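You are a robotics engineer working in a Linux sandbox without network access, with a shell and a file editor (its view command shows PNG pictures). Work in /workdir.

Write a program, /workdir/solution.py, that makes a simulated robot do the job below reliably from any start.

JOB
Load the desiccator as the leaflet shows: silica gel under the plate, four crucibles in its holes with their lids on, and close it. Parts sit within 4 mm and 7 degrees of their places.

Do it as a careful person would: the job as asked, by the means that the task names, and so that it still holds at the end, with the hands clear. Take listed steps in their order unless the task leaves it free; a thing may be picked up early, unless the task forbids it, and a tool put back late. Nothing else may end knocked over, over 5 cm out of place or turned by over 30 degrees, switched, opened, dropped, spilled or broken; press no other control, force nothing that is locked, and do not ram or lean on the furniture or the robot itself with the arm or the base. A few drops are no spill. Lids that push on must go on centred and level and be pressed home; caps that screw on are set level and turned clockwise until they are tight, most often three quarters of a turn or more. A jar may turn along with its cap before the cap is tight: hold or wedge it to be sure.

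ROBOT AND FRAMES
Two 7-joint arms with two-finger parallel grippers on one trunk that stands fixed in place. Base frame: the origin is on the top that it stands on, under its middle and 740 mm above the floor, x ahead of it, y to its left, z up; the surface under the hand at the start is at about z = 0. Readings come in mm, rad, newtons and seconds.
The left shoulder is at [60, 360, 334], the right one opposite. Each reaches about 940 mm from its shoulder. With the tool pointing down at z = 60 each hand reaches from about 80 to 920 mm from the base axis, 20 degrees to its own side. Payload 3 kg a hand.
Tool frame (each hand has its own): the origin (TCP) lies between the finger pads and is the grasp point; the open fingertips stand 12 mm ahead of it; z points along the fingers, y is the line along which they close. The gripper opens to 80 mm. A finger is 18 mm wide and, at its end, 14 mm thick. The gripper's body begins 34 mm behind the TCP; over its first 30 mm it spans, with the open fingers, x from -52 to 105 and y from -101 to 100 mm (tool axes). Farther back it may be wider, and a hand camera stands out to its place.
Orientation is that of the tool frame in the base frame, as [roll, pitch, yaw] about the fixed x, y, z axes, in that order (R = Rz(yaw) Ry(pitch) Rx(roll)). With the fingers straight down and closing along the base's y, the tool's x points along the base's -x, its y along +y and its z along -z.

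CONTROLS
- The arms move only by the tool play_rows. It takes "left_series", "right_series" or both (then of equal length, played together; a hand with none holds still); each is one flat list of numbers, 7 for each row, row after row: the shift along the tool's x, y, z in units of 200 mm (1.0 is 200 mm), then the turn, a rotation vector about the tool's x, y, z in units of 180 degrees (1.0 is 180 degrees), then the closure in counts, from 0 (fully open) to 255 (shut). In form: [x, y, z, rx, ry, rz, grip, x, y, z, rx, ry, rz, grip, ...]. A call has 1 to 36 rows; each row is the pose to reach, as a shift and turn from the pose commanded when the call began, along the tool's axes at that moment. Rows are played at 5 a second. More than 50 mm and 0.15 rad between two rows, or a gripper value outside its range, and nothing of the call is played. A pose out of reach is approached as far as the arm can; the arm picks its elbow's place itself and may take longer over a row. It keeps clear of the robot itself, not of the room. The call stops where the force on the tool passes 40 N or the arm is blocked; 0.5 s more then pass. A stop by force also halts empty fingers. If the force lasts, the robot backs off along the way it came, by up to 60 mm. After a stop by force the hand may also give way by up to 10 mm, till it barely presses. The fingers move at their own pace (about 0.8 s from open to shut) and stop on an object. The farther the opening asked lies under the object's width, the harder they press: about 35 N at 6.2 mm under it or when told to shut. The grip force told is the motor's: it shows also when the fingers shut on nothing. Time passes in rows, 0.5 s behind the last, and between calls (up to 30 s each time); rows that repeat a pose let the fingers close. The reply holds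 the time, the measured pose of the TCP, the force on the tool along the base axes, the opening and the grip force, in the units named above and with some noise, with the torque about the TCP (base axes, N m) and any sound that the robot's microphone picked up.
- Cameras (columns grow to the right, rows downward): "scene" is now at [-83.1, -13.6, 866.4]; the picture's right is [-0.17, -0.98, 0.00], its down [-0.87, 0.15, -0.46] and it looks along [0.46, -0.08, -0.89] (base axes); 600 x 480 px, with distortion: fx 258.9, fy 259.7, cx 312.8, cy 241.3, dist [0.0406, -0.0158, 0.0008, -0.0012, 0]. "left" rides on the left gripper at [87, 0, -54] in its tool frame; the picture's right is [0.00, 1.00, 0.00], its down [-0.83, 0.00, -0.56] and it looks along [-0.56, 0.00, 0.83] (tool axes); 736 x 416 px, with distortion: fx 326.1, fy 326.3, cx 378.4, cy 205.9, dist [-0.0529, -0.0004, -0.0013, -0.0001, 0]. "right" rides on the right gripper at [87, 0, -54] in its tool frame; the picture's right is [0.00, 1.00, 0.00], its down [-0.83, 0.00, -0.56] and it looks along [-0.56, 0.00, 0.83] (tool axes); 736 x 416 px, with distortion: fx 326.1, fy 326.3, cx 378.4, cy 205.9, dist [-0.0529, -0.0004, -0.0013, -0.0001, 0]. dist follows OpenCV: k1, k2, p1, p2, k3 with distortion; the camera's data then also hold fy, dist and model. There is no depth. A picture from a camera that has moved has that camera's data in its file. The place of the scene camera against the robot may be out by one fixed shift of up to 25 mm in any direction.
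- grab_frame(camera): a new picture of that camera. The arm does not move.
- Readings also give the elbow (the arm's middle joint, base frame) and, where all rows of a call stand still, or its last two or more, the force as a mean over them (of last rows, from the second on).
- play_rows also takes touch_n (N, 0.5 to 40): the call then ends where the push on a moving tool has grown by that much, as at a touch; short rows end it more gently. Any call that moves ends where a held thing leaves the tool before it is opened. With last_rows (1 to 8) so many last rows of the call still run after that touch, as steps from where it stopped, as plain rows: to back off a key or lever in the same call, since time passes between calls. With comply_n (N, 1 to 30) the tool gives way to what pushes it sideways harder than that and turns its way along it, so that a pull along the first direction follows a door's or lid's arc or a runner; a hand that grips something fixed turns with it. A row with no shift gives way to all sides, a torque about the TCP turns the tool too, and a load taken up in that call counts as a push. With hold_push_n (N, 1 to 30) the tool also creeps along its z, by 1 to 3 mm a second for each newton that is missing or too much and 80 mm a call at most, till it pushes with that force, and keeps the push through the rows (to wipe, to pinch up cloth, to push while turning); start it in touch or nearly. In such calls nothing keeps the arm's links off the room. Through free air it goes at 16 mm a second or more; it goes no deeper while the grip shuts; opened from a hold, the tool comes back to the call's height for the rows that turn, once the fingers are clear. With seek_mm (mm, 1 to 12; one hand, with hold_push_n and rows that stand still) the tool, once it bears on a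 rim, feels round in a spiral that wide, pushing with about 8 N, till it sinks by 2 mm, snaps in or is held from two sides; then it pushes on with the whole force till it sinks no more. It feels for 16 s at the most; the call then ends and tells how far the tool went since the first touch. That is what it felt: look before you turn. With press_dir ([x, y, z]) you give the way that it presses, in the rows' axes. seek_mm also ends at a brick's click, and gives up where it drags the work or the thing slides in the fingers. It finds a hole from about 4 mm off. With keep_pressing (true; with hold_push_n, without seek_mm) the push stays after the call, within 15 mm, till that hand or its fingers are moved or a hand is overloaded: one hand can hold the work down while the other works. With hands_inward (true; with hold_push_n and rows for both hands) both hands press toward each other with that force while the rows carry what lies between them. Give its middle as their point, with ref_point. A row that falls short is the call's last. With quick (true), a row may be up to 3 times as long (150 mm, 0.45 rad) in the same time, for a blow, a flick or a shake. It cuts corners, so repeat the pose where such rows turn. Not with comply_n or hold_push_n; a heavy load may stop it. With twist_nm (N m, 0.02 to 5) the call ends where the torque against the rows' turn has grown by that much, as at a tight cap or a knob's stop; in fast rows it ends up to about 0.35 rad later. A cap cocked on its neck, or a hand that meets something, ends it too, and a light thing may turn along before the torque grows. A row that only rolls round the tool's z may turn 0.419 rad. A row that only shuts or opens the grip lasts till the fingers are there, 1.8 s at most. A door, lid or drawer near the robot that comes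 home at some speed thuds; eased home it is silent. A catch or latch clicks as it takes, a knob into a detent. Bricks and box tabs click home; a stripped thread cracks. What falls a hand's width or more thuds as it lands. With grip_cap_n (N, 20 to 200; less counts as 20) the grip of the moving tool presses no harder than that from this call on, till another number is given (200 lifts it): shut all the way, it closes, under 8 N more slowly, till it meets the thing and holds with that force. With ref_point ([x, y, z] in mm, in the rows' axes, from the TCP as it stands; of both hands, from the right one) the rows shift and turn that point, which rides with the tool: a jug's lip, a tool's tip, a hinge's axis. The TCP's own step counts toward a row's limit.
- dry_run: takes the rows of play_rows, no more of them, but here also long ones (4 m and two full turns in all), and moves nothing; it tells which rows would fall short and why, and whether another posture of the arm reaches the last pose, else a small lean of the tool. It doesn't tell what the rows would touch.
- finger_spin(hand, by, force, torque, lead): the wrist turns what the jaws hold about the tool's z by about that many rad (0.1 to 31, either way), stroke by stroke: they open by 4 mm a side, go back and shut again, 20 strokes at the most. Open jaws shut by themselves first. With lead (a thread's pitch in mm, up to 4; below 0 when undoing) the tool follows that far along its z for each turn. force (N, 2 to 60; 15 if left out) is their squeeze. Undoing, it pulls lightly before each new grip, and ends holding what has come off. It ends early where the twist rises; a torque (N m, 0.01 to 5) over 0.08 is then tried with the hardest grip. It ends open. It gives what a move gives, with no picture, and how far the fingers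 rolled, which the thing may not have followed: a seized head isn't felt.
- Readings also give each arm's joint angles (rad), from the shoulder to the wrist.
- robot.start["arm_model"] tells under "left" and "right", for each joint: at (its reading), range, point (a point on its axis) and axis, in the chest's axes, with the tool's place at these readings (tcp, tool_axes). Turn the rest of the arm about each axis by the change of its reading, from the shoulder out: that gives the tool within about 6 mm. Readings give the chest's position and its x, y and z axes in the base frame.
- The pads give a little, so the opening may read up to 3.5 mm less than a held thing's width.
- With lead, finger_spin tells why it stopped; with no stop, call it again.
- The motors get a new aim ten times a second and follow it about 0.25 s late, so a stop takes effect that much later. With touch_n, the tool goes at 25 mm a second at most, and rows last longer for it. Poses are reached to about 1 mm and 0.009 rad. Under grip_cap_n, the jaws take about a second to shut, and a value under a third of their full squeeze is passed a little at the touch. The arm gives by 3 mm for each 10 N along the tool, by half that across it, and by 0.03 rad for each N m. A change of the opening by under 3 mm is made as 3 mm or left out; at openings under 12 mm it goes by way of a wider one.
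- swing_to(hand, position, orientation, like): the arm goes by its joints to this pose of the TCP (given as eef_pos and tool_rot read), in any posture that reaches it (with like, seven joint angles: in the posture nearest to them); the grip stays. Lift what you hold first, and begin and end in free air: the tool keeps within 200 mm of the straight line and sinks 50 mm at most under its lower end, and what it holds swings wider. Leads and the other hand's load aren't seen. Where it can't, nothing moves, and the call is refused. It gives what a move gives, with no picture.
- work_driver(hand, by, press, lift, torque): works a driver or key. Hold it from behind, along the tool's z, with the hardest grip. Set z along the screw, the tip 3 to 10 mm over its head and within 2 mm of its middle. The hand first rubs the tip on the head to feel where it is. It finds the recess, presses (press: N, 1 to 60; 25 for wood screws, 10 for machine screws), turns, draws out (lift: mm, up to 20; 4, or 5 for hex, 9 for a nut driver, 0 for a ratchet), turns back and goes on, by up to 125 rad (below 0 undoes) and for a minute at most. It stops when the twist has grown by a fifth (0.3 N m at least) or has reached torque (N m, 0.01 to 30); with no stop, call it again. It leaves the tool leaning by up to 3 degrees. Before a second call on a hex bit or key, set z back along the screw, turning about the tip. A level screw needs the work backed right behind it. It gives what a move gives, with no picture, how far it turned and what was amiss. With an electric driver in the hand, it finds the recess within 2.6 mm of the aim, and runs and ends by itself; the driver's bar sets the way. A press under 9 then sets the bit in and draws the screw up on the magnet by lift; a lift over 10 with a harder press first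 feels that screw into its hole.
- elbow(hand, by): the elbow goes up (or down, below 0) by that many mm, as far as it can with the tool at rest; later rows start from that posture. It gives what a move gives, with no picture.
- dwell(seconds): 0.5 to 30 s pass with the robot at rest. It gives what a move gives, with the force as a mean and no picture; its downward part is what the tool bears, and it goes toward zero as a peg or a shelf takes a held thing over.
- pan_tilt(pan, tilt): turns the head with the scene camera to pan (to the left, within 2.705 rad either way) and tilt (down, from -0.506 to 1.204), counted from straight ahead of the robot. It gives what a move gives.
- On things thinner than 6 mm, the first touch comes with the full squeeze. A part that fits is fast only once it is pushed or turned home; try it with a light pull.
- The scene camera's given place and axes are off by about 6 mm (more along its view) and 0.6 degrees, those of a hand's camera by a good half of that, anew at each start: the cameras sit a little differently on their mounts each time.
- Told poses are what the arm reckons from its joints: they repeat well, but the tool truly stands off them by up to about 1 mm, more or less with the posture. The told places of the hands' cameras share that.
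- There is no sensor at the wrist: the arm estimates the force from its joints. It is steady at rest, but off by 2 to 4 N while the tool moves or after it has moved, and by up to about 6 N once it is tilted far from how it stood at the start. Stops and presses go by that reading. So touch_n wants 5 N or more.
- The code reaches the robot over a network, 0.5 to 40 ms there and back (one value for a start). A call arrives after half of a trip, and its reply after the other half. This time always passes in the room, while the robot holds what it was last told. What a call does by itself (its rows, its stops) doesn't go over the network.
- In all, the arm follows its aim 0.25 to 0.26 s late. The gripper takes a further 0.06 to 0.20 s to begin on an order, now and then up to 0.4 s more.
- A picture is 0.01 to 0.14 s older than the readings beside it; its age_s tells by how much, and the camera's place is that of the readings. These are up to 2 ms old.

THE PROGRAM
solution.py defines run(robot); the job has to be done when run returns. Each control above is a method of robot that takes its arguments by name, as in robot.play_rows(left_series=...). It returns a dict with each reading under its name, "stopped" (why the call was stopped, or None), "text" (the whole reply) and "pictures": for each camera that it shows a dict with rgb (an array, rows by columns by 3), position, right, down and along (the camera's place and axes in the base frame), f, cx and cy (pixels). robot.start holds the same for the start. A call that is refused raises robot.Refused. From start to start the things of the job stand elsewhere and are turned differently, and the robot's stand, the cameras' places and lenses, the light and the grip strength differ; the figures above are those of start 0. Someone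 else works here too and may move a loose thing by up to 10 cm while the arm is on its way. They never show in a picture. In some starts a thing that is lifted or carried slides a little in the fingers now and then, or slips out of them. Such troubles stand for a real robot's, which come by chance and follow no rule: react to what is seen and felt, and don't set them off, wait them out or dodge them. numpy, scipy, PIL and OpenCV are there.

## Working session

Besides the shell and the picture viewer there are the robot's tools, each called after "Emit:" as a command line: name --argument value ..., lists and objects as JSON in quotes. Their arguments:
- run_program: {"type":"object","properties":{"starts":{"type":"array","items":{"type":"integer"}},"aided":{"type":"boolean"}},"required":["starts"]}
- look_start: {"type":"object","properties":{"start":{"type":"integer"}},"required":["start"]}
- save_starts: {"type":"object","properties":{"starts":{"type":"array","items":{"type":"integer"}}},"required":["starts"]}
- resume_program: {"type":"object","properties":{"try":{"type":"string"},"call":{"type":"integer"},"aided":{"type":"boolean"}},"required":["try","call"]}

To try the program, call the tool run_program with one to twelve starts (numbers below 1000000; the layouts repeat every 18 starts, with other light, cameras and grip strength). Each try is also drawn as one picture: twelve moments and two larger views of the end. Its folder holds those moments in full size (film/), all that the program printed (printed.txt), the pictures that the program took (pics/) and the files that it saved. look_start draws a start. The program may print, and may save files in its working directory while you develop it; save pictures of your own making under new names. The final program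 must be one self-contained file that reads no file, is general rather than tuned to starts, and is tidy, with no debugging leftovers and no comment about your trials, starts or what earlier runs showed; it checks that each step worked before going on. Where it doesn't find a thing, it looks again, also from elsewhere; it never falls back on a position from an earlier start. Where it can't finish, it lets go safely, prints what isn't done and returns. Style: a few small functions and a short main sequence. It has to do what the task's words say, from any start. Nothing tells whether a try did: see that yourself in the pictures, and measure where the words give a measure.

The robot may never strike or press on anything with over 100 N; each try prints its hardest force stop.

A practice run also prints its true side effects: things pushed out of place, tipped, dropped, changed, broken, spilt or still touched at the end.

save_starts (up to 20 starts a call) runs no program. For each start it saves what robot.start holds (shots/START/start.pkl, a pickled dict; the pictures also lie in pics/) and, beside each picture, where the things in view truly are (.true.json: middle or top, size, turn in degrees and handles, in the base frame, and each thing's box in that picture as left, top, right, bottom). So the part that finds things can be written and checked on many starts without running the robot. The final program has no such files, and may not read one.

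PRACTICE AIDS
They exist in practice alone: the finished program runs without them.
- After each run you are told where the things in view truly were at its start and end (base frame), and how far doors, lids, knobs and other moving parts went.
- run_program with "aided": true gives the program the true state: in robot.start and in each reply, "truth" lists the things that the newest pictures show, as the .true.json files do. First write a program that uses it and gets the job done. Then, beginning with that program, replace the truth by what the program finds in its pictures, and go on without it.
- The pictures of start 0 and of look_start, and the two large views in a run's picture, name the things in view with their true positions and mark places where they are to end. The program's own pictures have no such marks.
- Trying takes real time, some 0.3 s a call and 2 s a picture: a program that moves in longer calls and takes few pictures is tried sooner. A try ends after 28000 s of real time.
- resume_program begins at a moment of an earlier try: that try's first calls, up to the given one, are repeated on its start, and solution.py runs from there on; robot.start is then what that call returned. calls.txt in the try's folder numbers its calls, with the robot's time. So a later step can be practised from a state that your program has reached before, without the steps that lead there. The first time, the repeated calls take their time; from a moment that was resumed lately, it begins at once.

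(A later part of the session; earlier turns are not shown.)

```bash
cd /workdir; ls; wc -l src/*.py dev/*.py; cat dev/build.sh; cat src/00_head.py src/10_parts.py src/20_kin.py
```

```text
dev
old
pics
runs
shots
solution.py
src
start0
    20 src/00_head.py
    99 src/10_parts.py
   102 src/20_kin.py
   205 src/25_vision.py
   200 src/30_arms.py
   117 src/40_bench.py
   256 src/50_job.py
   203 dev/aided1.py
   208 dev/aided2.py
    16 dev/an_body.py
    18 dev/an_body2.py
    38 dev/base0.py
    34 dev/cam.py
    22 dev/data.py
    42 dev/exp_tin.py
    29 dev/held.py
    42 dev/kin0.py
    10 dev/layouts.py
    15 dev/mont.py
    37 dev/probe_body.py
    37 dev/probe_lean.py
    19 dev/probe_ref.py
    28 dev/rings.py
    35 dev/test_plan.py
    34 dev/test_plan2.py
    33 dev/test_plan3.py
    12 dev/tin_stats.py
    68 dev/trace.py
     7 dev/track.py
    32 dev/tune.py
    48 dev/vis.py
  2066 total
cd /workdir; if [ "$1" = final ]; then cat src/*.py > solution.py; else cat src/*.py dev/trace.py > solution.py; fi; python -c "import solution" && wc -l src/*.py | tail -1
"""Loads a desiccator: gel tin, plate, four crucibles, their lids, and the glass cover.

Lengths are in mm and angles in rad, in the base frame unless said otherwise.
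"""
from contextlib import suppress
from dataclasses import dataclass
from functools import cached_property

import cv2
import numpy as np
from scipy.ndimage import map_coordinates, maximum_filter
from scipy.optimize import least_squares
from scipy.sparse.csgraph import dijkstra
from scipy.spatial.distance import cdist
from scipy.spatial.transform import Rotation

UP = np.array([0., 0., 1.])
HANDS = ("left", "right")



# ---------------------------------------------------------------- the parts

def ring(radius, z, side=1, centre=(0, 0), count=48):
    """Points and directions along a circular edge that is brighter inside (side 1) or outside (side -1)."""
    angle = np.linspace(0, 2 * np.pi, count, endpoint=False)
    out = np.c_[np.cos(angle), np.sin(angle), 0 * angle]
    return np.c_[radius * out + [*centre, z], side * np.cross(UP, out)]


def line(start, end, count):
    """Points and directions along a straight edge that is brighter on its left."""
    way = np.subtract(end, start)
    return np.c_[np.linspace(start, end, count), np.tile(way / np.linalg.norm(way), (count, 1))]


@dataclass(frozen=True)
class Part:
    radius: float
    height: float
    edges: list  # what shows of it; the first is the one to search for
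    discs: list = ()  # what it hides, as flat rings: outer radius, height, inner radius
    sure: float = .6  # the share of its edges that has to show
    width: float = 0.  # between the fingers
    play: float = 15.  # how much wider they open in the desiccator
    hold_z: float = 0.  # where the middle of the pads goes, above its foot
    floor_z: float = 0.  # the lowest that a fingertip may go
    seat_z: float = 0.  # height of its foot in the desiccator


HOLES = 47. * np.array([(1, 0, 0), (0, 1, 0), (-1, 0, 0), (0, -1, 0)])
CARD_HALF, CARD_DEPTH, CARD_TOP = 210., 193., np.array([137., 265.])  # its top edge: how far back, how high
PARTS = {
    "leaflet": Part(0, 0, [line((0, CARD_HALF, 0), (0, -CARD_HALF, 0), 40),
                           line((0, -CARD_HALF, 0), (68, -CARD_HALF, 132), 20),
                           line((68, CARD_HALF, 132), (0, CARD_HALF, 0), 20)]),
    "bowl": Part(93, 92, [np.r_[ring(93.7, 92, count=96), ring(76.3, 92, -1)]], [(95, 91.9, 75)]),
    "cover": Part(93, 75, [ring(93.7, 6, count=96), ring(17, 71)], [(18, 70.9, 0), (18, 60, 0)],
                  width=33.7, hold_z=67, floor_z=57, seat_z=92),
    "plate": Part(74, 47, [ring(74, 6.5, count=96)] + [ring(14.6, 6.5, -1, hole[:2], 24) for hole in HOLES],
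                  [(75, 6.4, 0), (10, 32, 0), (10, 39, 0), (10, 47, 0)],
                  width=17.6, hold_z=39, floor_z=20, seat_z=42),
    "tin": Part(29, 23, [ring(29.1, 23)], [(30, z, 0) for z in (0, 12, 22.9)], sure=.35,
                width=57, play=12, hold_z=23, floor_z=5, seat_z=6),
    "crucible": Part(19.5, 37, [np.r_[ring(19.75, 37), ring(17.95, 37, -1)]],
                     [(11 + z / 4, z, 0) for z in (1, 13, 25, 36.9)], sure=.4,
                     width=38.6, play=5.5, hold_z=31.5, floor_z=10, seat_z=32),
    "lid": Part(22, 24, [ring(22, 7.3)], [(23, 7.2, 0), (6, 16, 0), (6, 24, 0)], sure=.7,
                width=10.9, hold_z=20.5, floor_z=11.5, seat_z=62.7),
}
STEPS = ["tin", "plate"] + 4 * ["crucible"] + 4 * ["lid"] + ["cover"]


@dataclass(eq=False)
class Thing:
    kind: str
    pose: np.ndarray  # the middle of its underside, its tilt as a turn about x and y, and its yaw

    @property
    def part(self):
        return PARTS[self.kind]

    @property
    def foot(self):
        return self.pose[:3]

    @property
    def axes(self):
        return cv2.Rodrigues(self.pose[3:] * [1, 1, 0])[0] @ turn("z", self.pose[5])

    @property
    def tilt(self):
        return np.hypot(*self.pose[3:5])

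    def moved(self, position, axes):
        """This thing, posed in a frame with that origin and those axes, as posed outside that frame."""
        axes, foot = axes @ self.axes, position + axes @ self.foot
        heading = np.arctan2(axes[1, 2], axes[0, 2])
        tilt = np.arccos(axes[2, 2].clip(-1, 1)) * np.array([-np.sin(heading), np.cos(heading), 0])
        spin = cv2.Rodrigues(tilt)[0].T @ axes
        return Thing(self.kind, np.r_[foot, tilt[:2], np.arctan2(spin[1, 0], spin[0, 0])])


def upright(kind, foot, yaw=0.):
    return Thing(kind, np.r_[foot, 0, 0, yaw].astype(float))


def apart(a, b):
    """The level distance between two points."""
    return np.hypot(a[0] - b[0], a[1] - b[1])


class Stuck(Exception):
    """A step that cannot be done."""


class Lost(Exception):
    """A part is not where it was thought to be."""

# ---------------------------------------------------------------- arm geometry

MIRROR = {"left": np.array([1., -1., 1.]), "right": np.ones(3)}  # the left arm mirrors the right one
SHOULDER = np.array([60., -360., 334.])
UPPER_ARM, FOREARM, WRIST = np.array([[82.5, 0, 316], [-82.5, 0, 384], [-88, 0, 207]])
JOINT_RANGE = np.array([[-2.862, -1.727, -2.862, .105, -2.862, -.575, -3.647],
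                        [2.862, 1.727, 2.862, 3.036, 2.862, 2.4, 2.076]])
LINK_BALLS = [np.array(balls, float) for balls in (  # x, y, z, radius in the frame of each joint
    [(0, -15, -110, 58), (0, -45, -55, 58), (0, -72, 0, 58), (0, -20, 0, 58)],
    [(0, 25, 0, 58), (0, 72, 0, 58), (0, 45, 55, 58), (0, 15, 110, 58), (0, 0, 165, 58)],
    [(0, 0, 220, 58), (40, 25, 270, 58), (82, 54, 316, 58)],
    [(0, -54, 0, 58), (-40, -25, 48, 58), (-82, 0, 95, 58)],
    [(0, 0, -235, 58), (0, 20, -185, 55), (0, 65, -130, 38), (0, 85, -70, 38), (0, 78, 0, 54)],
    [(0, 0, 0, 54), (-44, 0, -25, 50), (-88, 0, -36, 48), (-88, 0, 20, 48)],
    [(0, 0, -130, 46), (0, -62, -124, 28), (-36, 0, -76, 22), (92, 0, -62, 19), (55, 0, -80, 14)]
    + [(-43, y, -58, 13) for y in (-12, 12)]
    + [(0, y, -56, 23) for y in range(-81, 82, 27)] + [(0, y, -80, 32) for y in range(-72, 73, 48)])]
INNER, MIDDLE = 10, 17  # the balls before INNER are the shoulder's; those from MIDDLE on the wrist's and the hand's
FEET = np.array([(0, 0, 52, 80), (40, 0, 26, 110), (0, 0, 32, 110)]  # x, y, radius, top
                + [(x, s * 360, r, top) for s in (1, -1) for x, r, top in ((60, 62, 200), (0, 75, 110))])
KEEP_OUT = np.array([(60, s * 360, r, top) for s in (1, -1) for r, top in ((101, 140), (85, 160))])  # the robot's own
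MAST = np.array([(-.23 * h, 0, 110 + h, 28) for h in range(0, 720, 40)])


def turn(axis, angle):
    """Rotation matrices about a base axis ("y" or "z") for any array of angles."""
    c, s, o = np.cos(angle), np.sin(angle), np.zeros_like(angle)
    rows = [c, -s, o, s, c, o, o, o, o + 1] if axis == "z" else [c, o, s, o, o + 1, o, -s, o, c]
    return np.stack(rows, -1).reshape(np.shape(angle) + (3, 3))


def pointing(yaw, lean=0.):
    """Tool axes with the fingers down, the camera looking toward yaw and the fingers leaning that way."""
    return turn("z", float(yaw)) @ turn("y", np.pi - lean)


def frames(hand, q):
    """Origin and axes of each joint's frame for the postures q; the last one is the tool."""
    mirror, origin, axes, out = MIRROR[hand], np.broadcast_to(SHOULDER, q.shape[:-1] + (3,)), np.eye(3), []
    for joint, link in enumerate([0 * UP, 0 * UP, UPPER_ARM, FOREARM, 0 * UP, WRIST, 0 * UP]):
        axes = axes @ turn("zy"[joint % 2], q[..., joint])
        out.append((origin * mirror, mirror[:, None] * axes * mirror))
        origin = origin + axes @ link
    return out


def postures(hand, position, axes, count=90):
    """The postures that give a tool pose, solved in closed form for a fan of last-joint angles."""
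    mirror, q7 = MIRROR[hand], np.tile(np.linspace(*JOINT_RANGE[:, 6], count), 4)
    wrist_sign, shoulder_sign = np.repeat([[1, -1, 1, -1], [1, 1, -1, -1]], count, axis=1)
    sixth = (mirror[:, None] * axes * mirror) @ turn("z", -q7)
    reach = position * mirror - SHOULDER - sixth @ WRIST
    a, b = np.linalg.norm([UPPER_ARM, FOREARM], axis=1)
    with np.errstate(invalid="ignore"):
        q4 = np.arccos(UPPER_ARM @ FOREARM / (a * b)) + np.arccos(((reach ** 2).sum(1) - a * a - b * b) / (2 * a * b))
        v, u = turn("y", -q4) @ UPPER_ARM + FOREARM, np.einsum("nji,nj->ni", sixth, reach)
        q6 = np.arctan2(-u[:, 0], u[:, 2]) + wrist_sign * np.arccos(v[:, 2] / np.hypot(u[:, 0], u[:, 2]))
    w = np.einsum("nij,nj->ni", turn("y", q6), u) * np.sign(v[:, :1])
    q5 = -np.arctan2(w[:, 1], w[:, 0])
    third = sixth @ turn("y", -q6) @ turn("z", -q5) @ turn("y", -q4)
    side = third * shoulder_sign[:, None, None]
    q = np.c_[np.arctan2(side[:, 1, 2], side[:, 0, 2]), shoulder_sign * np.arccos(third[:, 2, 2].clip(-1, 1)),
              np.arctan2(side[:, 2, 1], -side[:, 2, 0]), q4, q5, (q6 + 2) % (2 * np.pi) - 2, q7]
    return q[(joint_room(q) > .04) & (q[:, 5] > .12)]  # a wrist bent backward cannot be swung back under load


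def joint_room(q):
    return np.minimum(q - JOINT_RANGE[0], JOINT_RANGE[1] - q).min(-1)


def arm_balls(hand, q, extra=()):
    """Centres and radii of the balls that fill the arm, and of extra ones that ride on the tool."""
    links = [balls * [*MIRROR[hand], 1] for balls in LINK_BALLS]
    links[-1] = np.vstack([links[-1], *extra])
    centres = [origin[..., None, :] + balls[:, :3] @ np.swapaxes(axes, -1, -2)
               for (origin, axes), balls in zip(frames(hand, q), links)]
    return np.concatenate(centres, -2), np.concatenate(links)[:, 3]


def finger_balls(opening):
    return np.array([(0, s * (opening / 2 + out), z, r) for s in (1, -1) for out, z, r in ((7, 2, 10), (14, -22, 13))])


def post_gaps(points, posts):
    """Distance of each point from the nearest of some upright cylinders."""
    aside = cdist(points[:, :2], posts[:, :2]) - posts[:, 2]
    above = points[:, 2:] - posts[:, 3]
    return np.where((aside > 0) & (above > 0), np.hypot(aside, above), np.maximum(aside, above)).min(1)


def self_gaps(centres, radii, other_arm):
    """For each posture, the least distance of the arm from itself, the robot's fixed parts and the other arm."""
    points, shape = centres.reshape(-1, 3), centres.shape[:2]
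    fixed = np.vstack([MAST, other_arm])
    gaps = (cdist(points, fixed[:, :3]) - fixed[:, 3]).min(1).reshape(shape) - radii
    feet = np.minimum(post_gaps(points, FEET).reshape(shape) - radii,
                      6 + 3 * (post_gaps(points, KEEP_OUT).reshape(shape) - radii))
    own = np.linalg.norm(centres[:, MIDDLE:, None] - centres[:, None, :INNER], axis=-1)
    own -= radii[MIDDLE:, None] + radii[:INNER]
    return np.minimum.reduce([gaps.min(1), feet[:, INNER:].min(1), own.min((1, 2))])
```

```bash
cd /workdir; cat src/25_vision.py
```

```text
# ---------------------------------------------------------------- seeing

TOP_SCALE, TOP_HALF = 240., 380  # a picture redrawn as seen straight down: its focal length and half its width, in px
FAINT, STRONG = .03, .1  # the contrast of an edge between white parts, and of one against the bench
# How far each number of a pose may be off: of an upright part, of any part, of a camera, and of a reported hand pose.
LEVEL, LOOSE = (20, 20, 0, 0, 0, .05), (3, 3, 3, .07, .07, .05)
MOUNT, SWAY = (3, 3, 4, .006, .006, .006), (.6, .6, .6, .001, .001, .001)


def card_gaps(points, leaflet):
    """Distance of each point from the leaflet and from the shelf and wall behind it."""
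    back, along, up = np.moveaxis((points - leaflet.foot) @ leaflet.axes, -1, 0)
    face = (up * CARD_TOP[0] - back * CARD_TOP[1]) / np.hypot(*CARD_TOP)
    tent = np.maximum.reduce([face, abs(along) - CARD_HALF, back - CARD_DEPTH, up - CARD_TOP[1]])
    return np.minimum.reduce([tent, np.maximum(CARD_DEPTH + 30 - back, up - 220), CARD_DEPTH + 130 - back])


def sample(image, pixels):
    return map_coordinates(image, [pixels[..., 1], pixels[..., 0]], order=1, mode="nearest")


def slopes(image):
    return [cv2.Scharr(image, cv2.CV_32F, *order, scale=1 / 32) for order in ((1, 0), (0, 1))]


class View:
    """A picture of a hand camera. mount is the shift and turn by which the camera sits off its told place."""

    def __init__(self, picture, mount, balls):
        self.picture, self.mount, self.balls = picture, mount, balls
        self.told = Rotation.from_matrix(np.array([picture[k] for k in ("right", "down", "along")]).T).as_matrix()
        self.light = cv2.GaussianBlur((np.float32(picture["rgb"][..., 1:].max(2)) / 255) ** 2.2, (0, 0), .8)
        self.slopes, self.sway = slopes(self.light), np.zeros(6)

    @property
    def position(self):
        return self.picture["position"] + self.told @ (self.mount + self.sway)[:3]

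    def project(self, points):
        """The pixels of points in the base frame; those behind or far beside the camera fall outside the picture."""
        p = self.picture
        x, y, z = np.moveaxis((points - self.position) @ self.told @ cv2.Rodrigues((self.mount + self.sway)[3:])[0], -1, 0)
        z = np.maximum(z, np.hypot(x, y) / 2)
        x, y, (k1, k2, p1, p2, k3) = x / z, y / z, p["dist"]
        r = x * x + y * y
        gain = 1 + r * (k1 + r * (k2 + r * k3)) + 2 * (p1 * y + p2 * x)
        return np.stack([p["f"] * (x * gain + p2 * r) + p["cx"], p["fy"] * (y * gain + p1 * r) + p["cy"]], -1)

    def shows(self, points, things):
        """Which points lie in the picture, with neither the robot nor one of the things before them."""
        eye, pixels = self.position, self.project(points)
        rays, balls = points - eye, self.balls[:, :3] - eye
        shown = ((pixels > 3) & (pixels < np.array(self.light.shape[::-1]) - 4)).all(1)
        shown &= -rays[:, 2] > .45 * np.hypot(*rays[:, :2].T)
        share = (balls @ rays.T / (rays ** 2).sum(1)).clip(0, 1)
        shown &= (np.linalg.norm(share[..., None] * rays - balls[:, None], axis=-1) > self.balls[:, 3:]).all(0)
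        for thing in things:
            if thing.kind == "leaflet":
                shown &= card_gaps(eye + np.linspace(.2, 1, 30)[:, None, None] * rays, thing).min(0) > -2
            for outer, z, inner in thing.part.discs:
                centre = thing.foot + z * thing.axes[:, 2] - eye
                share = centre @ thing.axes[:, 2] / (rays @ thing.axes[:, 2])
                off = np.linalg.norm(share[:, None] * rays - centre, axis=1)
                shown &= (off > outer) | (off < inner) | (share < 0) | (share > 1)
        return shown

    def snap(self, thing, reach, things):
        """Searches across the thing's edges. Gives the edge points that show, and for each
        the pixel at which it was found, the direction across it, its slope and how much of the reach it took."""
        edges, axes = np.vstack(thing.part.edges), thing.axes
        points = thing.foot + edges[:, :3] @ axes.T
        shown = self.shows(points, {*things, thing})
        edges, points = edges[shown], points[shown]
        pixels = self.project(points)
        along = self.project(points + .1 * edges[:, 3:] @ axes.T) - pixels
        along /= np.linalg.norm(along, axis=1, keepdims=True)
        across = along[:, ::-1] * [1, -1]
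        span = max(2., reach * self.picture["f"] / np.linalg.norm(thing.foot - self.position))
        steps = np.arange(-np.ceil(span) - 1, np.ceil(span) + 1.5, .5)
        slope = np.stack([sample(s, pixels + steps[:, None, None] * across) for s in self.slopes], -1)
        rise = (slope * across).sum(-1)
        level = sample(self.light, pixels + steps[:, None, None] * across)
        clean = (rise - abs((slope * along).sum(-1))) / (level + .004) ** .75
        before, here, after = rise[:-4], rise[2:-2], rise[4:]
        peak = (here >= rise[1:-3]) & (here >= rise[3:-1]) & (here > np.maximum(before, after))
        strength = np.where(peak, clean[2:-2], 0).clip(0)
        offset = steps[2:-2, None] + np.where(peak, (after - before) / (4 * here - 2 * before - 2 * after + 1e-9), 0)
        best = (np.tanh(strength / (3 * FAINT)) * np.exp(-(offset / span) ** 2)).argmax(0), np.arange(len(edges))
        return edges[:, :3], pixels + offset[best][:, None] * across, across, strength[best], offset[best] / span

    @cached_property
    def top(self):
        """The picture as a camera looking straight down would take it: x to the right, y downward."""
        x, y = np.meshgrid(*2 * [np.arange(-TOP_HALF, TOP_HALF) / TOP_SCALE])
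        pixels = self.project(self.position + np.dstack([x, y, -np.ones_like(x)]))
        return cv2.remap(4 * (self.light + .004) ** .25, np.float32(pixels), None, cv2.INTER_LINEAR, borderMode=cv2.BORDER_REPLICATE)

    def from_top(self, pixels, z):
        """The feet of things whose points at that height lie at these pixels of the top picture."""
        xy = self.position[:2] + (pixels - TOP_HALF) * (self.position[2] - z) / TOP_SCALE
        return np.c_[xy, np.zeros(len(xy))]

    def guesses(self, kind, things, z=0.):
        """Such parts as this picture may show standing at that height, the likeliest first."""
        edges = PARTS[kind].edges[0] + [0, 0, z, 0, 0, 0]
        cells = np.rint(edges[:, :2] * TOP_SCALE / (self.position[2] - edges[0, 2])).astype(int)
        half, slope = abs(cells).max(), slopes(cv2.GaussianBlur(self.top, (0, 0), .7))
        votes = 0
        for part, weights in zip(slope, (-edges[:, 4], edges[:, 3])):
            kernel = np.zeros((2 * half + 1, 2 * half + 1), np.float32)
            np.add.at(kernel, (cells[:, 1] + half, cells[:, 0] + half), weights / len(edges))
            votes = votes + cv2.filter2D(part / np.sqrt(slope[0] ** 2 + slope[1] ** 2 + 4 * FAINT ** 2), -1, kernel)
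        rows, columns = np.nonzero((votes == maximum_filter(votes, half)) & (votes > .2))
        feet = self.from_top(np.c_[columns, rows], edges[0, 2])[np.argsort(-votes[rows, columns])]
        return [upright(kind, foot + z * UP) for foot in feet[self.shows(feet + edges[0, 2] * UP, things)]]

    def leaflet_guesses(self):
        """Leaflets that would have a bottom corner at an end of one of the long straight edges in this picture."""
        guesses = []
        for ends in cv2.createLineSegmentDetector().detect(np.uint8(self.top * 60))[0].reshape(-1, 2, 2):
            a, b = self.from_top(ends, 0)
            length = np.linalg.norm(b - a)
            if length > 80 and self.shows(np.array([a, b]) * .9 + np.array([b, a]) * .1, []).all():
                way = (b - a) / length
                guesses += [upright("leaflet", foot, np.arctan2(way[0], -way[1]) + flip)
                            for foot in (a + CARD_HALF * way, b - CARD_HALF * way) for flip in (0, np.pi)]
        return guesses

    def blue_at(self, point):
        red, green, blue = cv2.getRectSubPix(np.uint8(self.picture["rgb"]), (7, 7), self.project(point)).mean((0, 1))
        return blue > 1.3 * max(red, green)


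def fit(views, thing, spread, scene, reaches=(5, 2.5, 1.2), cameras=()):
    """Moves a thing so that its edges lie on those in the views. cameras adds further poses with their spreads."""
    unknowns = [(thing.pose, spread), *cameras]
    values, spreads = (np.array(column, float) for column in zip(*unknowns))
    loose, steps = spreads > 0, np.zeros(np.count_nonzero(spreads))

    def misses(steps, marks):
        changed = values.copy()
        changed[loose] += steps * spreads[loose]
        for (pose, _), value in zip(unknowns, changed):
            pose[:] = value
        axes = thing.axes
        return np.concatenate([steps] + [
            np.arcsinh(2 * ((view.project(thing.foot + local @ axes.T) - found) * across).sum(1))
            * np.tanh(strength / (2 * FAINT)) / 2 for view, local, found, across, strength, _ in marks if len(local)])

    for reach in reaches:
        marks = [(view, *view.snap(thing, reach, scene)) for view in views]
        steps = least_squares(misses, steps, args=(marks,), x_scale="jac", max_nfev=8).x
        misses(steps, [])


def match(views, thing, scene, reach=1.):
    """The share of the thing's visible edges that lie where they should, and how many outlines of it are visible."""
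    strength, offset = np.concatenate([view.snap(thing, reach, scene)[3:] for view in views], axis=1)
    hits = np.tanh(strength / (STRONG if thing.foot[2] < 20 else FAINT)) * np.exp(-(offset / .8) ** 4)
    return hits.sum() / max(len(hits), 12), len(hits) / sum(map(len, thing.part.edges))


def confirm(views, guess, scene):
    """Fits a guess to the views. Gives the share of its edges that bear it out, or 0 if it is no such part."""
    if guess.kind == "plate":
        turned = [upright("plate", guess.foot, yaw) for yaw in np.arange(0, np.pi / 2, .1)]
        guess.pose[5] = max(turned, key=lambda plate: match(views, plate, scene, 5)).pose[5]
    if match(views, guess, scene, 6)[0] < guess.part.sure - .15 or any(
            abs(t.foot[2] - guess.foot[2]) < 4 and apart(t.foot, guess.foot) < max(t.part.radius, guess.part.radius)
            for t in scene):
        return 0
    fit(views, guess, LEVEL, scene, (5, 2))
    share, outlines = match(views, guess, scene, 1 if len(views) == 1 else 3)
    top = guess.foot + guess.part.height * UP
    coloured = any(view.shows(top[None], scene)[0] and view.blue_at(top) for view in views)
    return share * (share > guess.part.sure and outlines > .45 * min(len(views), 3) and coloured == (guess.kind == "tin"))


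def find(views, kind, scene, count):
    """At most so many parts of a kind that stand on the bench, the surest first."""
    shares = {}
    for view in views:
        for guess in view.guesses(kind, scene):
            if all(apart(guess.foot, thing.foot) > (20 if share else 5) for thing, share in shares.items()):
                shares[guess] = confirm(views, guess, scene)
    found = []
    for thing in sorted(filter(shares.get, shares), key=shares.get, reverse=True):
        found += [thing] * all(apart(thing.foot, other.foot) > 20 for other in found)
    return found[:count]


def find_leaflet(views):
    def evidence(views, leaflet):
        share, outlines = match(views, leaflet, [], 12 if len(views) == 1 else 25)
        return (share - .6) * outlines

    guesses = []
    for view in views:
        for guess in sorted(view.leaflet_guesses(), key=lambda guess: -evidence([view], guess))[:8]:
            fit([view], guess, LEVEL, [], (12, 5, 2))
            guesses.append(guess)
    best = max(guesses, key=lambda guess: evidence(views, guess), default=None)
    return best if best and evidence(views, best) > .17 else None
```

```bash
cd /workdir; cat src/30_arms.py src/40_bench.py
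```

```text
# ---------------------------------------------------------------- moving among the things

CRUISE = 120.  # height above the bench at which a hand and its load travel
REST = np.array([.8, -.3, -.8, 1.9, .2, 1.3, 0])
YAWS = np.radians(np.arange(-180, 180, 15))


@dataclass(eq=False)
class Way:
    """Tool axes and the straight run of points that the tool is to follow with them."""
    axes: np.ndarray
    points: np.ndarray
    cost: float = 0.
    note: object = None


class Arms:
    """Both arms, with a map of what they must keep clear of."""

    def __init__(self, robot):
        self.robot, self.read = robot, dict(robot.start)
        self.things, self.leaflet = [], None
        self.grip = dict.fromkeys(HANDS, 0)
        self.active = None  # the hand that is at work; the other one rests
        self.held = None  # what it holds, posed in the tool's frame
        self.random = np.random.default_rng(0)

    def call(self, control, **arguments):
        reply = getattr(self.robot, control)(**arguments)
        self.read.update(reply)
        if self.held and ("left the tool" in str(reply["stopped"]) or self.opening < self.held.part.width - 6):
            self.held = None
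            raise Lost("a part slipped out of the fingers")
        return reply

    @property
    def opening(self):
        return self.read[self.active + "_grip_width"]

    def pose(self):
        axes = Rotation.from_euler("xyz", self.read[self.active + "_tool_rot"]).as_matrix()
        return np.array(self.read[self.active + "_eef_pos"]), axes

    def joints(self, hand):
        return np.array(self.read[hand + "_joint angles"])

    def rows(self, points, axes, step):
        """The rows that lead from the present pose through the points, in steps of at most that length."""
        here, now = self.pose()
        swing = Rotation.from_matrix(now.T @ axes).as_rotvec()
        path = [here]
        for point in np.reshape(points, (-1, 3)):
            count = int(max(np.linalg.norm(point - path[-1]) / step, np.linalg.norm(swing) / .1)) + 1
            path += list(np.linspace(path[-1], point, count + 1)[1:])
        shares = np.linspace(0, 1, len(path))[1:, None]
        rows = np.c_[(path[1:] - here) @ now / 200, shares * swing / np.pi, 0 * shares + self.grip[self.active]]
        return {self.active + "_series": rows.ravel().tolist()}

    def move(self, points, axes, step=25., **options):
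        """A straight move. True if it was not stopped."""
        return not self.call("play_rows", **self.rows(points, axes, step), **options)["stopped"]

    def set_grip(self, opening, **options):
        self.grip[self.active] = grip = int(round(255 * (1 - np.clip(opening, 0, 80) / 80)))
        self.call("play_rows", **{self.active + "_series": 2 * [0, 0, 0, 0, 0, 0, grip]}, **options)

    def extra_balls(self, hand, opening):
        """Balls that fill the fingers and what they hold, in the tool's frame."""
        if not self.held or hand != self.active:
            return finger_balls(opening)
        rim = ring(max(self.held.part.radius - 22, 0), 10, count=8)[:, :3]
        return np.vstack([finger_balls(opening), np.c_[self.held.foot + rim @ self.held.axes.T, np.full(8, 22)]])

    def room_gaps(self, points, skip=()):
        """Distance of each point from the things on the bench, the leaflet, and the shelf and wall behind it."""
        posts = [(*t.foot[:2], t.part.radius, t.foot[2] + t.part.height) for t in self.things if t not in skip]
        gaps = np.minimum(points[:, 0] + 350, 850 - abs(points[:, 1]))
        if posts:
            gaps = np.minimum(gaps, post_gaps(points, np.array(posts)))
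        return np.minimum(gaps, card_gaps(points, self.leaflet) - 5) if self.leaflet else gaps

    def gaps(self, hand, q, opening, skip=(), floor=None):
        """The clearance of each posture. Without a floor, the fingers and their load may come down to the bench."""
        other = HANDS[hand == "left"]
        other_arm = arm_balls(other, REST if other == self.active else self.joints(other), [finger_balls(80)])
        extra = self.extra_balls(hand, opening)
        centres, radii = arm_balls(hand, q, [extra])
        room = self.room_gaps(centres[:, INNER:].reshape(-1, 3), skip).reshape(len(q), -1) - radii[INNER:]
        low = centres[..., 2] - radii
        low = low[:, :-len(extra)] + 10 if floor is None else low - floor
        return np.minimum.reduce([self_gaps(centres, radii, np.column_stack(other_arm)), room.min(1), low.min(1)])

    def best_posture(self, hand, way, opening, skip):
        """The cost and the first posture of the arm's best run along a way, or None."""
        chain = postures(hand, way.points[0], way.axes)[:, None]
        for point in way.points[1:]:
            q = postures(hand, point, way.axes)
            if not len(q) or not len(chain):
                return None
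            apart = cdist(chain[:, -1], q)
            chain = np.concatenate([chain, q[apart.argmin(1), None]], 1)[apart.min(1) < .55]
        chain = chain[frames(hand, chain)[3][0][..., 2].min(1) > 380]
        if not len(chain):
            return None
        gap = self.gaps(hand, chain.reshape(-1, 7), opening, skip).reshape(len(chain), -1).min(1)
        first = chain[:, 0]
        cost = (np.maximum(35 - gap, 0) ** 2 / 100 + 50 * np.maximum(.35 - joint_room(chain).min(1), 0) ** 2
                + abs(first) @ [0, 0, .3, 0, .4, 0, 0] + .15 * np.linalg.norm(first - self.joints(hand), axis=1))
        cost[gap < 6] = np.inf
        return (cost.min() + .6 * (hand != self.active), first[cost.argmin()]) if cost.min() < np.inf else None

    def ranked(self, hands, ways, opening, skip):
        """Yields cost, hand, way and posture, the cheapest first. hands maps each hand to a cost of using it."""
        waiting = sorted(((way.cost + extra, hand, way) for way in ways for hand, extra in hands.items()),
                         key=lambda entry: -entry[0])
        ready = []
        while waiting or ready:
            if ready and (not waiting or ready[-1][0] <= waiting[-1][0] + 1.5):
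                yield ready.pop()
                continue
            cost, hand, way = waiting.pop()
            best = self.best_posture(hand, way, opening, skip)
            if best:
                ready = sorted(ready + [(cost + best[0], hand, way, best[1])], key=lambda entry: -entry[0])

    def cost(self, hands, ways, opening, skip):
        return next(self.ranked(hands, ways, opening, skip), [np.inf])[0]

    def route(self, goal, tilt):
        """Postures that lead to the goal by straight joint moves, clear of everything and with the load upright."""
        hand, start, opening = self.active, self.joints(self.active), self.opening
        ends = np.array([start, goal])
        centres, radii = arm_balls(hand, ends, [self.extra_balls(hand, opening)])
        margin = min(25., self.gaps(hand, ends, opening, floor=-np.inf).min() - 4)
        floor = min(CRUISE, (centres[..., 2] - radii).min()) - 15 - margin

        def clear(q):
            level = not self.held or frames(hand, q)[-1][1][:, 2] @ self.pose()[1][2] > np.cos(tilt)
            return level & (self.gaps(hand, q, opening, floor=floor) > margin)

        def passable(a, b):
            return clear(np.linspace(a, b, int(abs(a - b).max() / .04) + 3)[1:-1]).all()

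        if passable(start, goal):
            return [goal]
        nodes = []
        for _ in range(100):
            near, axes = frames(hand, ends[self.random.integers(2)])[-1]
            point = near * [.8, .8, 0] + [80, 0, 0] + self.random.uniform([-150, -150, 150], [150, 150, 420])
            q = postures(hand, point, turn("z", self.random.uniform(-np.pi, np.pi)) @ axes, 40)
            nodes += list(self.random.permutation(q)[:3])
        nodes = np.vstack([ends, np.array(nodes)[clear(np.array(nodes))]])
        lengths, checked = cdist(nodes, nodes) + .4, set()
        for _ in range(250):
            previous = dijkstra(lengths, indices=1, return_predecessors=True)[1]
            if previous[0] < 0:
                break
            path = [0]
            while path[-1] != 1:
                path.append(previous[path[-1]])
            for a, b in zip(path, path[1:]):
                if (a, b) not in checked and not passable(nodes[a], nodes[b]):
                    lengths[a, b] = lengths[b, a] = np.inf
                    break
                checked.add((a, b))
            else:
                return list(nodes[path[1:]])
        return None

    def swing(self, goal):
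        """Takes the arm to a posture. False if there is no way."""
        hand = self.active
        path = next(filter(None, (self.route(goal, tilt) for tilt in (.2, .6, 1.2))), None)
        for node in path or []:
            start = self.joints(hand)
            for q in np.linspace(start, node, int(abs(node - start).max() / 1.3) + 2)[1:]:
                position, axes = frames(hand, q)[-1]
                try:
                    reply = self.call("swing_to", hand=hand, position=position.tolist(), like=q.tolist(),
                                      orientation=Rotation.from_matrix(axes).as_euler("xyz").tolist())
                except self.robot.Refused:
                    return False
                if reply["stopped"]:
                    return False
        return bool(path)

    def park(self):
        if self.active and not self.swing(REST):
            raise Stuck(f"the {self.active} arm finds no way to its rest")
        self.active = None

    def reach(self, hands, ways, opening, skip=()):
        """Brings a hand to the first point of the best way that it can follow. Gives that way."""
        for _, (_, hand, way, q) in zip(range(12), self.ranked(hands, ways, opening, skip)):
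            if hand != self.active:
                self.park()
                self.active = hand
            if self.swing(q) and "fall short" not in self.robot.dry_run(**self.rows(way.points, way.axes, 45))["text"]:
                return way
        raise Stuck("no arm gets there")

# ---------------------------------------------------------------- knowing where the things are

ABOVE = 235.  # the height from which a hand looks into the desiccator
LOOKOUTS = [[(400, 300, 0), (420, 420, -90), (520, 300, 180)],  # x, y and heading of the left hand; the right mirrors it
            [(380, 150, 90), (350, 400, 135), (380, 60, 180), (560, 150, 0)],
            [(560, 400, 60), (300, 480, 180), (500, 80, -90)]]


class Bench(Arms):
    """Keeps the map up to date from the pictures of the hands' cameras."""

    def __init__(self, robot):
        super().__init__(robot)
        self.mounts = {hand: np.zeros(6) for hand in HANDS}
        self.bowl, self.placed = None, {}

    def scene(self, but=None):
        """All that may hide something."""
        things = self.things + [self.leaflet, self.held and self.held.moved(*self.pose())]
        return [thing for thing in things if thing and thing is not but]

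    def within(self, thing):
        return thing.foot[2] > 3 and apart(thing.foot, self.bowl.foot) < 80

    def desiccator(self):
        return [self.bowl, *filter(self.within, self.things)]

    def loose(self, kind):
        return [thing for thing in self.things if thing.kind == kind and thing not in self.placed.values()]

    def view(self):
        balls = [MAST, [(x, y, z, r) for x, y, r, top in FEET for z in np.arange(top - r / 2, 0, -50)]]
        for hand in HANDS:
            fingers = finger_balls(self.read[hand + "_grip_width"]) + [0, 0, 0, 2]
            arm = np.column_stack(arm_balls(hand, self.joints(hand), [fingers]))
            balls.append(np.r_[arm[:MIDDLE], arm[-len(fingers):]] if hand == self.active else arm)
        picture = self.robot.grab_frame(camera=self.active)["pictures"][self.active]
        return View(picture, self.mounts[self.active], np.vstack(balls))

    def look_from(self, lookouts):
        views = []
        for hand in sorted(HANDS, key=lambda hand: hand != self.active):
            side = -MIRROR[hand][1]
            for x, y, heading in lookouts:
                point = np.array([[x, side * y, 400.]])
                ways = [Way(pointing(np.radians(side * heading + off)), point, abs(off) / 5) for off in (0, 15, -15, 30, -30)]
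                with suppress(Stuck):
                    self.reach({hand: 0}, ways, self.read[hand + "_grip_width"])
                    views.append(self.view())
        return views

    def hover(self, hands):
        """Brings an empty hand over the middle of the desiccator."""
        self.reach(hands, [Way(pointing(yaw), self.bowl.foot[None] + ABOVE * UP) for yaw in YAWS], 80)

    def calibrate(self, views):
        """Finds how the cameras sit on the hands, from the desiccator's flange as seen while each wrist rolls."""
        views = list(views)
        for hand in sorted(HANDS, key=lambda hand: hand != self.active):
            self.hover({hand: 0})
            posture = self.joints(hand)
            for roll in (-2.8, -.8, 1.2):
                self.swing(np.r_[posture[:6], roll])
                views.append(self.view())
                self.locate(views[-1], self.bowl)
        views = [view for view in views if match([view], self.bowl, self.scene(), 20)[0] > .5]
        cameras = [(mount, MOUNT) for mount in self.mounts.values()] + [(view.sway, SWAY) for view in views]
        fit(views, self.bowl, LEVEL, self.scene(), (12, 5, 2, 1), cameras)

    def survey(self):
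        """Maps the bench afresh, and looks from further places as long as something is missing."""
        views = []
        for lookouts in LOOKOUTS:
            views += self.look_from(lookouts)
            self.leaflet = self.leaflet or find_leaflet(views)
            if not self.bowl and (found := find(views, "bowl", self.scene(), 1)):
                self.bowl, self.things = found[0], found
                self.calibrate(views)
            if self.bowl and self.leaflet and self.take_stock(views):
                return
        if not self.bowl:
            raise Stuck("the desiccator is nowhere to be seen")

    def take_stock(self, views):
        """Replaces what is known of the loose things by what the views show. True if none is missing."""
        fit(views, self.leaflet, LEVEL, [], (12, 5, 2))
        self.things = self.desiccator()
        for kind in ("cover", "plate", "tin", "crucible", "lid"):
            self.things += find(views, kind, self.scene(), STEPS.count(kind) - sum(t.kind == kind for t in self.things))
        return len(self.things) > len(STEPS)

    def locate(self, view, thing, spread=LEVEL):
        """Moves a thing to where the view shows it, at its place on the map or nearby. False if it does not show."""
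        scene, guess = self.scene(but=thing), Thing(thing.kind, thing.pose.copy())
        fit([view], guess, spread, scene)
        share, outlines = match([view], guess, scene)
        if share < max(thing.part.sure, .55) or outlines < .12:
            guesses = sorted(view.guesses(thing.kind, scene, thing.foot[2]), key=lambda g: apart(g.foot, thing.foot))
            near = 150 if thing.foot[2] < 3 else 30
            guess = next((g for g in guesses if apart(g.foot, thing.foot) < near and confirm([view], g, scene) > .55), None)
            if not guess:
                return False
            fit([view], guess, spread, scene)
        for other in self.desiccator()[1:] if thing is self.bowl else []:
            other.foot[:] += guess.foot - thing.foot
        thing.pose[:] = guess.pose
        return True

    def feel_held(self, view):
        """Measures how the held thing lies in the fingers."""
        position, axes = self.pose()
        thing = self.held.moved(position, axes)
        fit([view], thing, LOOSE, [])
        if match([view], thing, [])[0] > .4:
            self.held = thing.moved(-position @ axes, axes.T)
```

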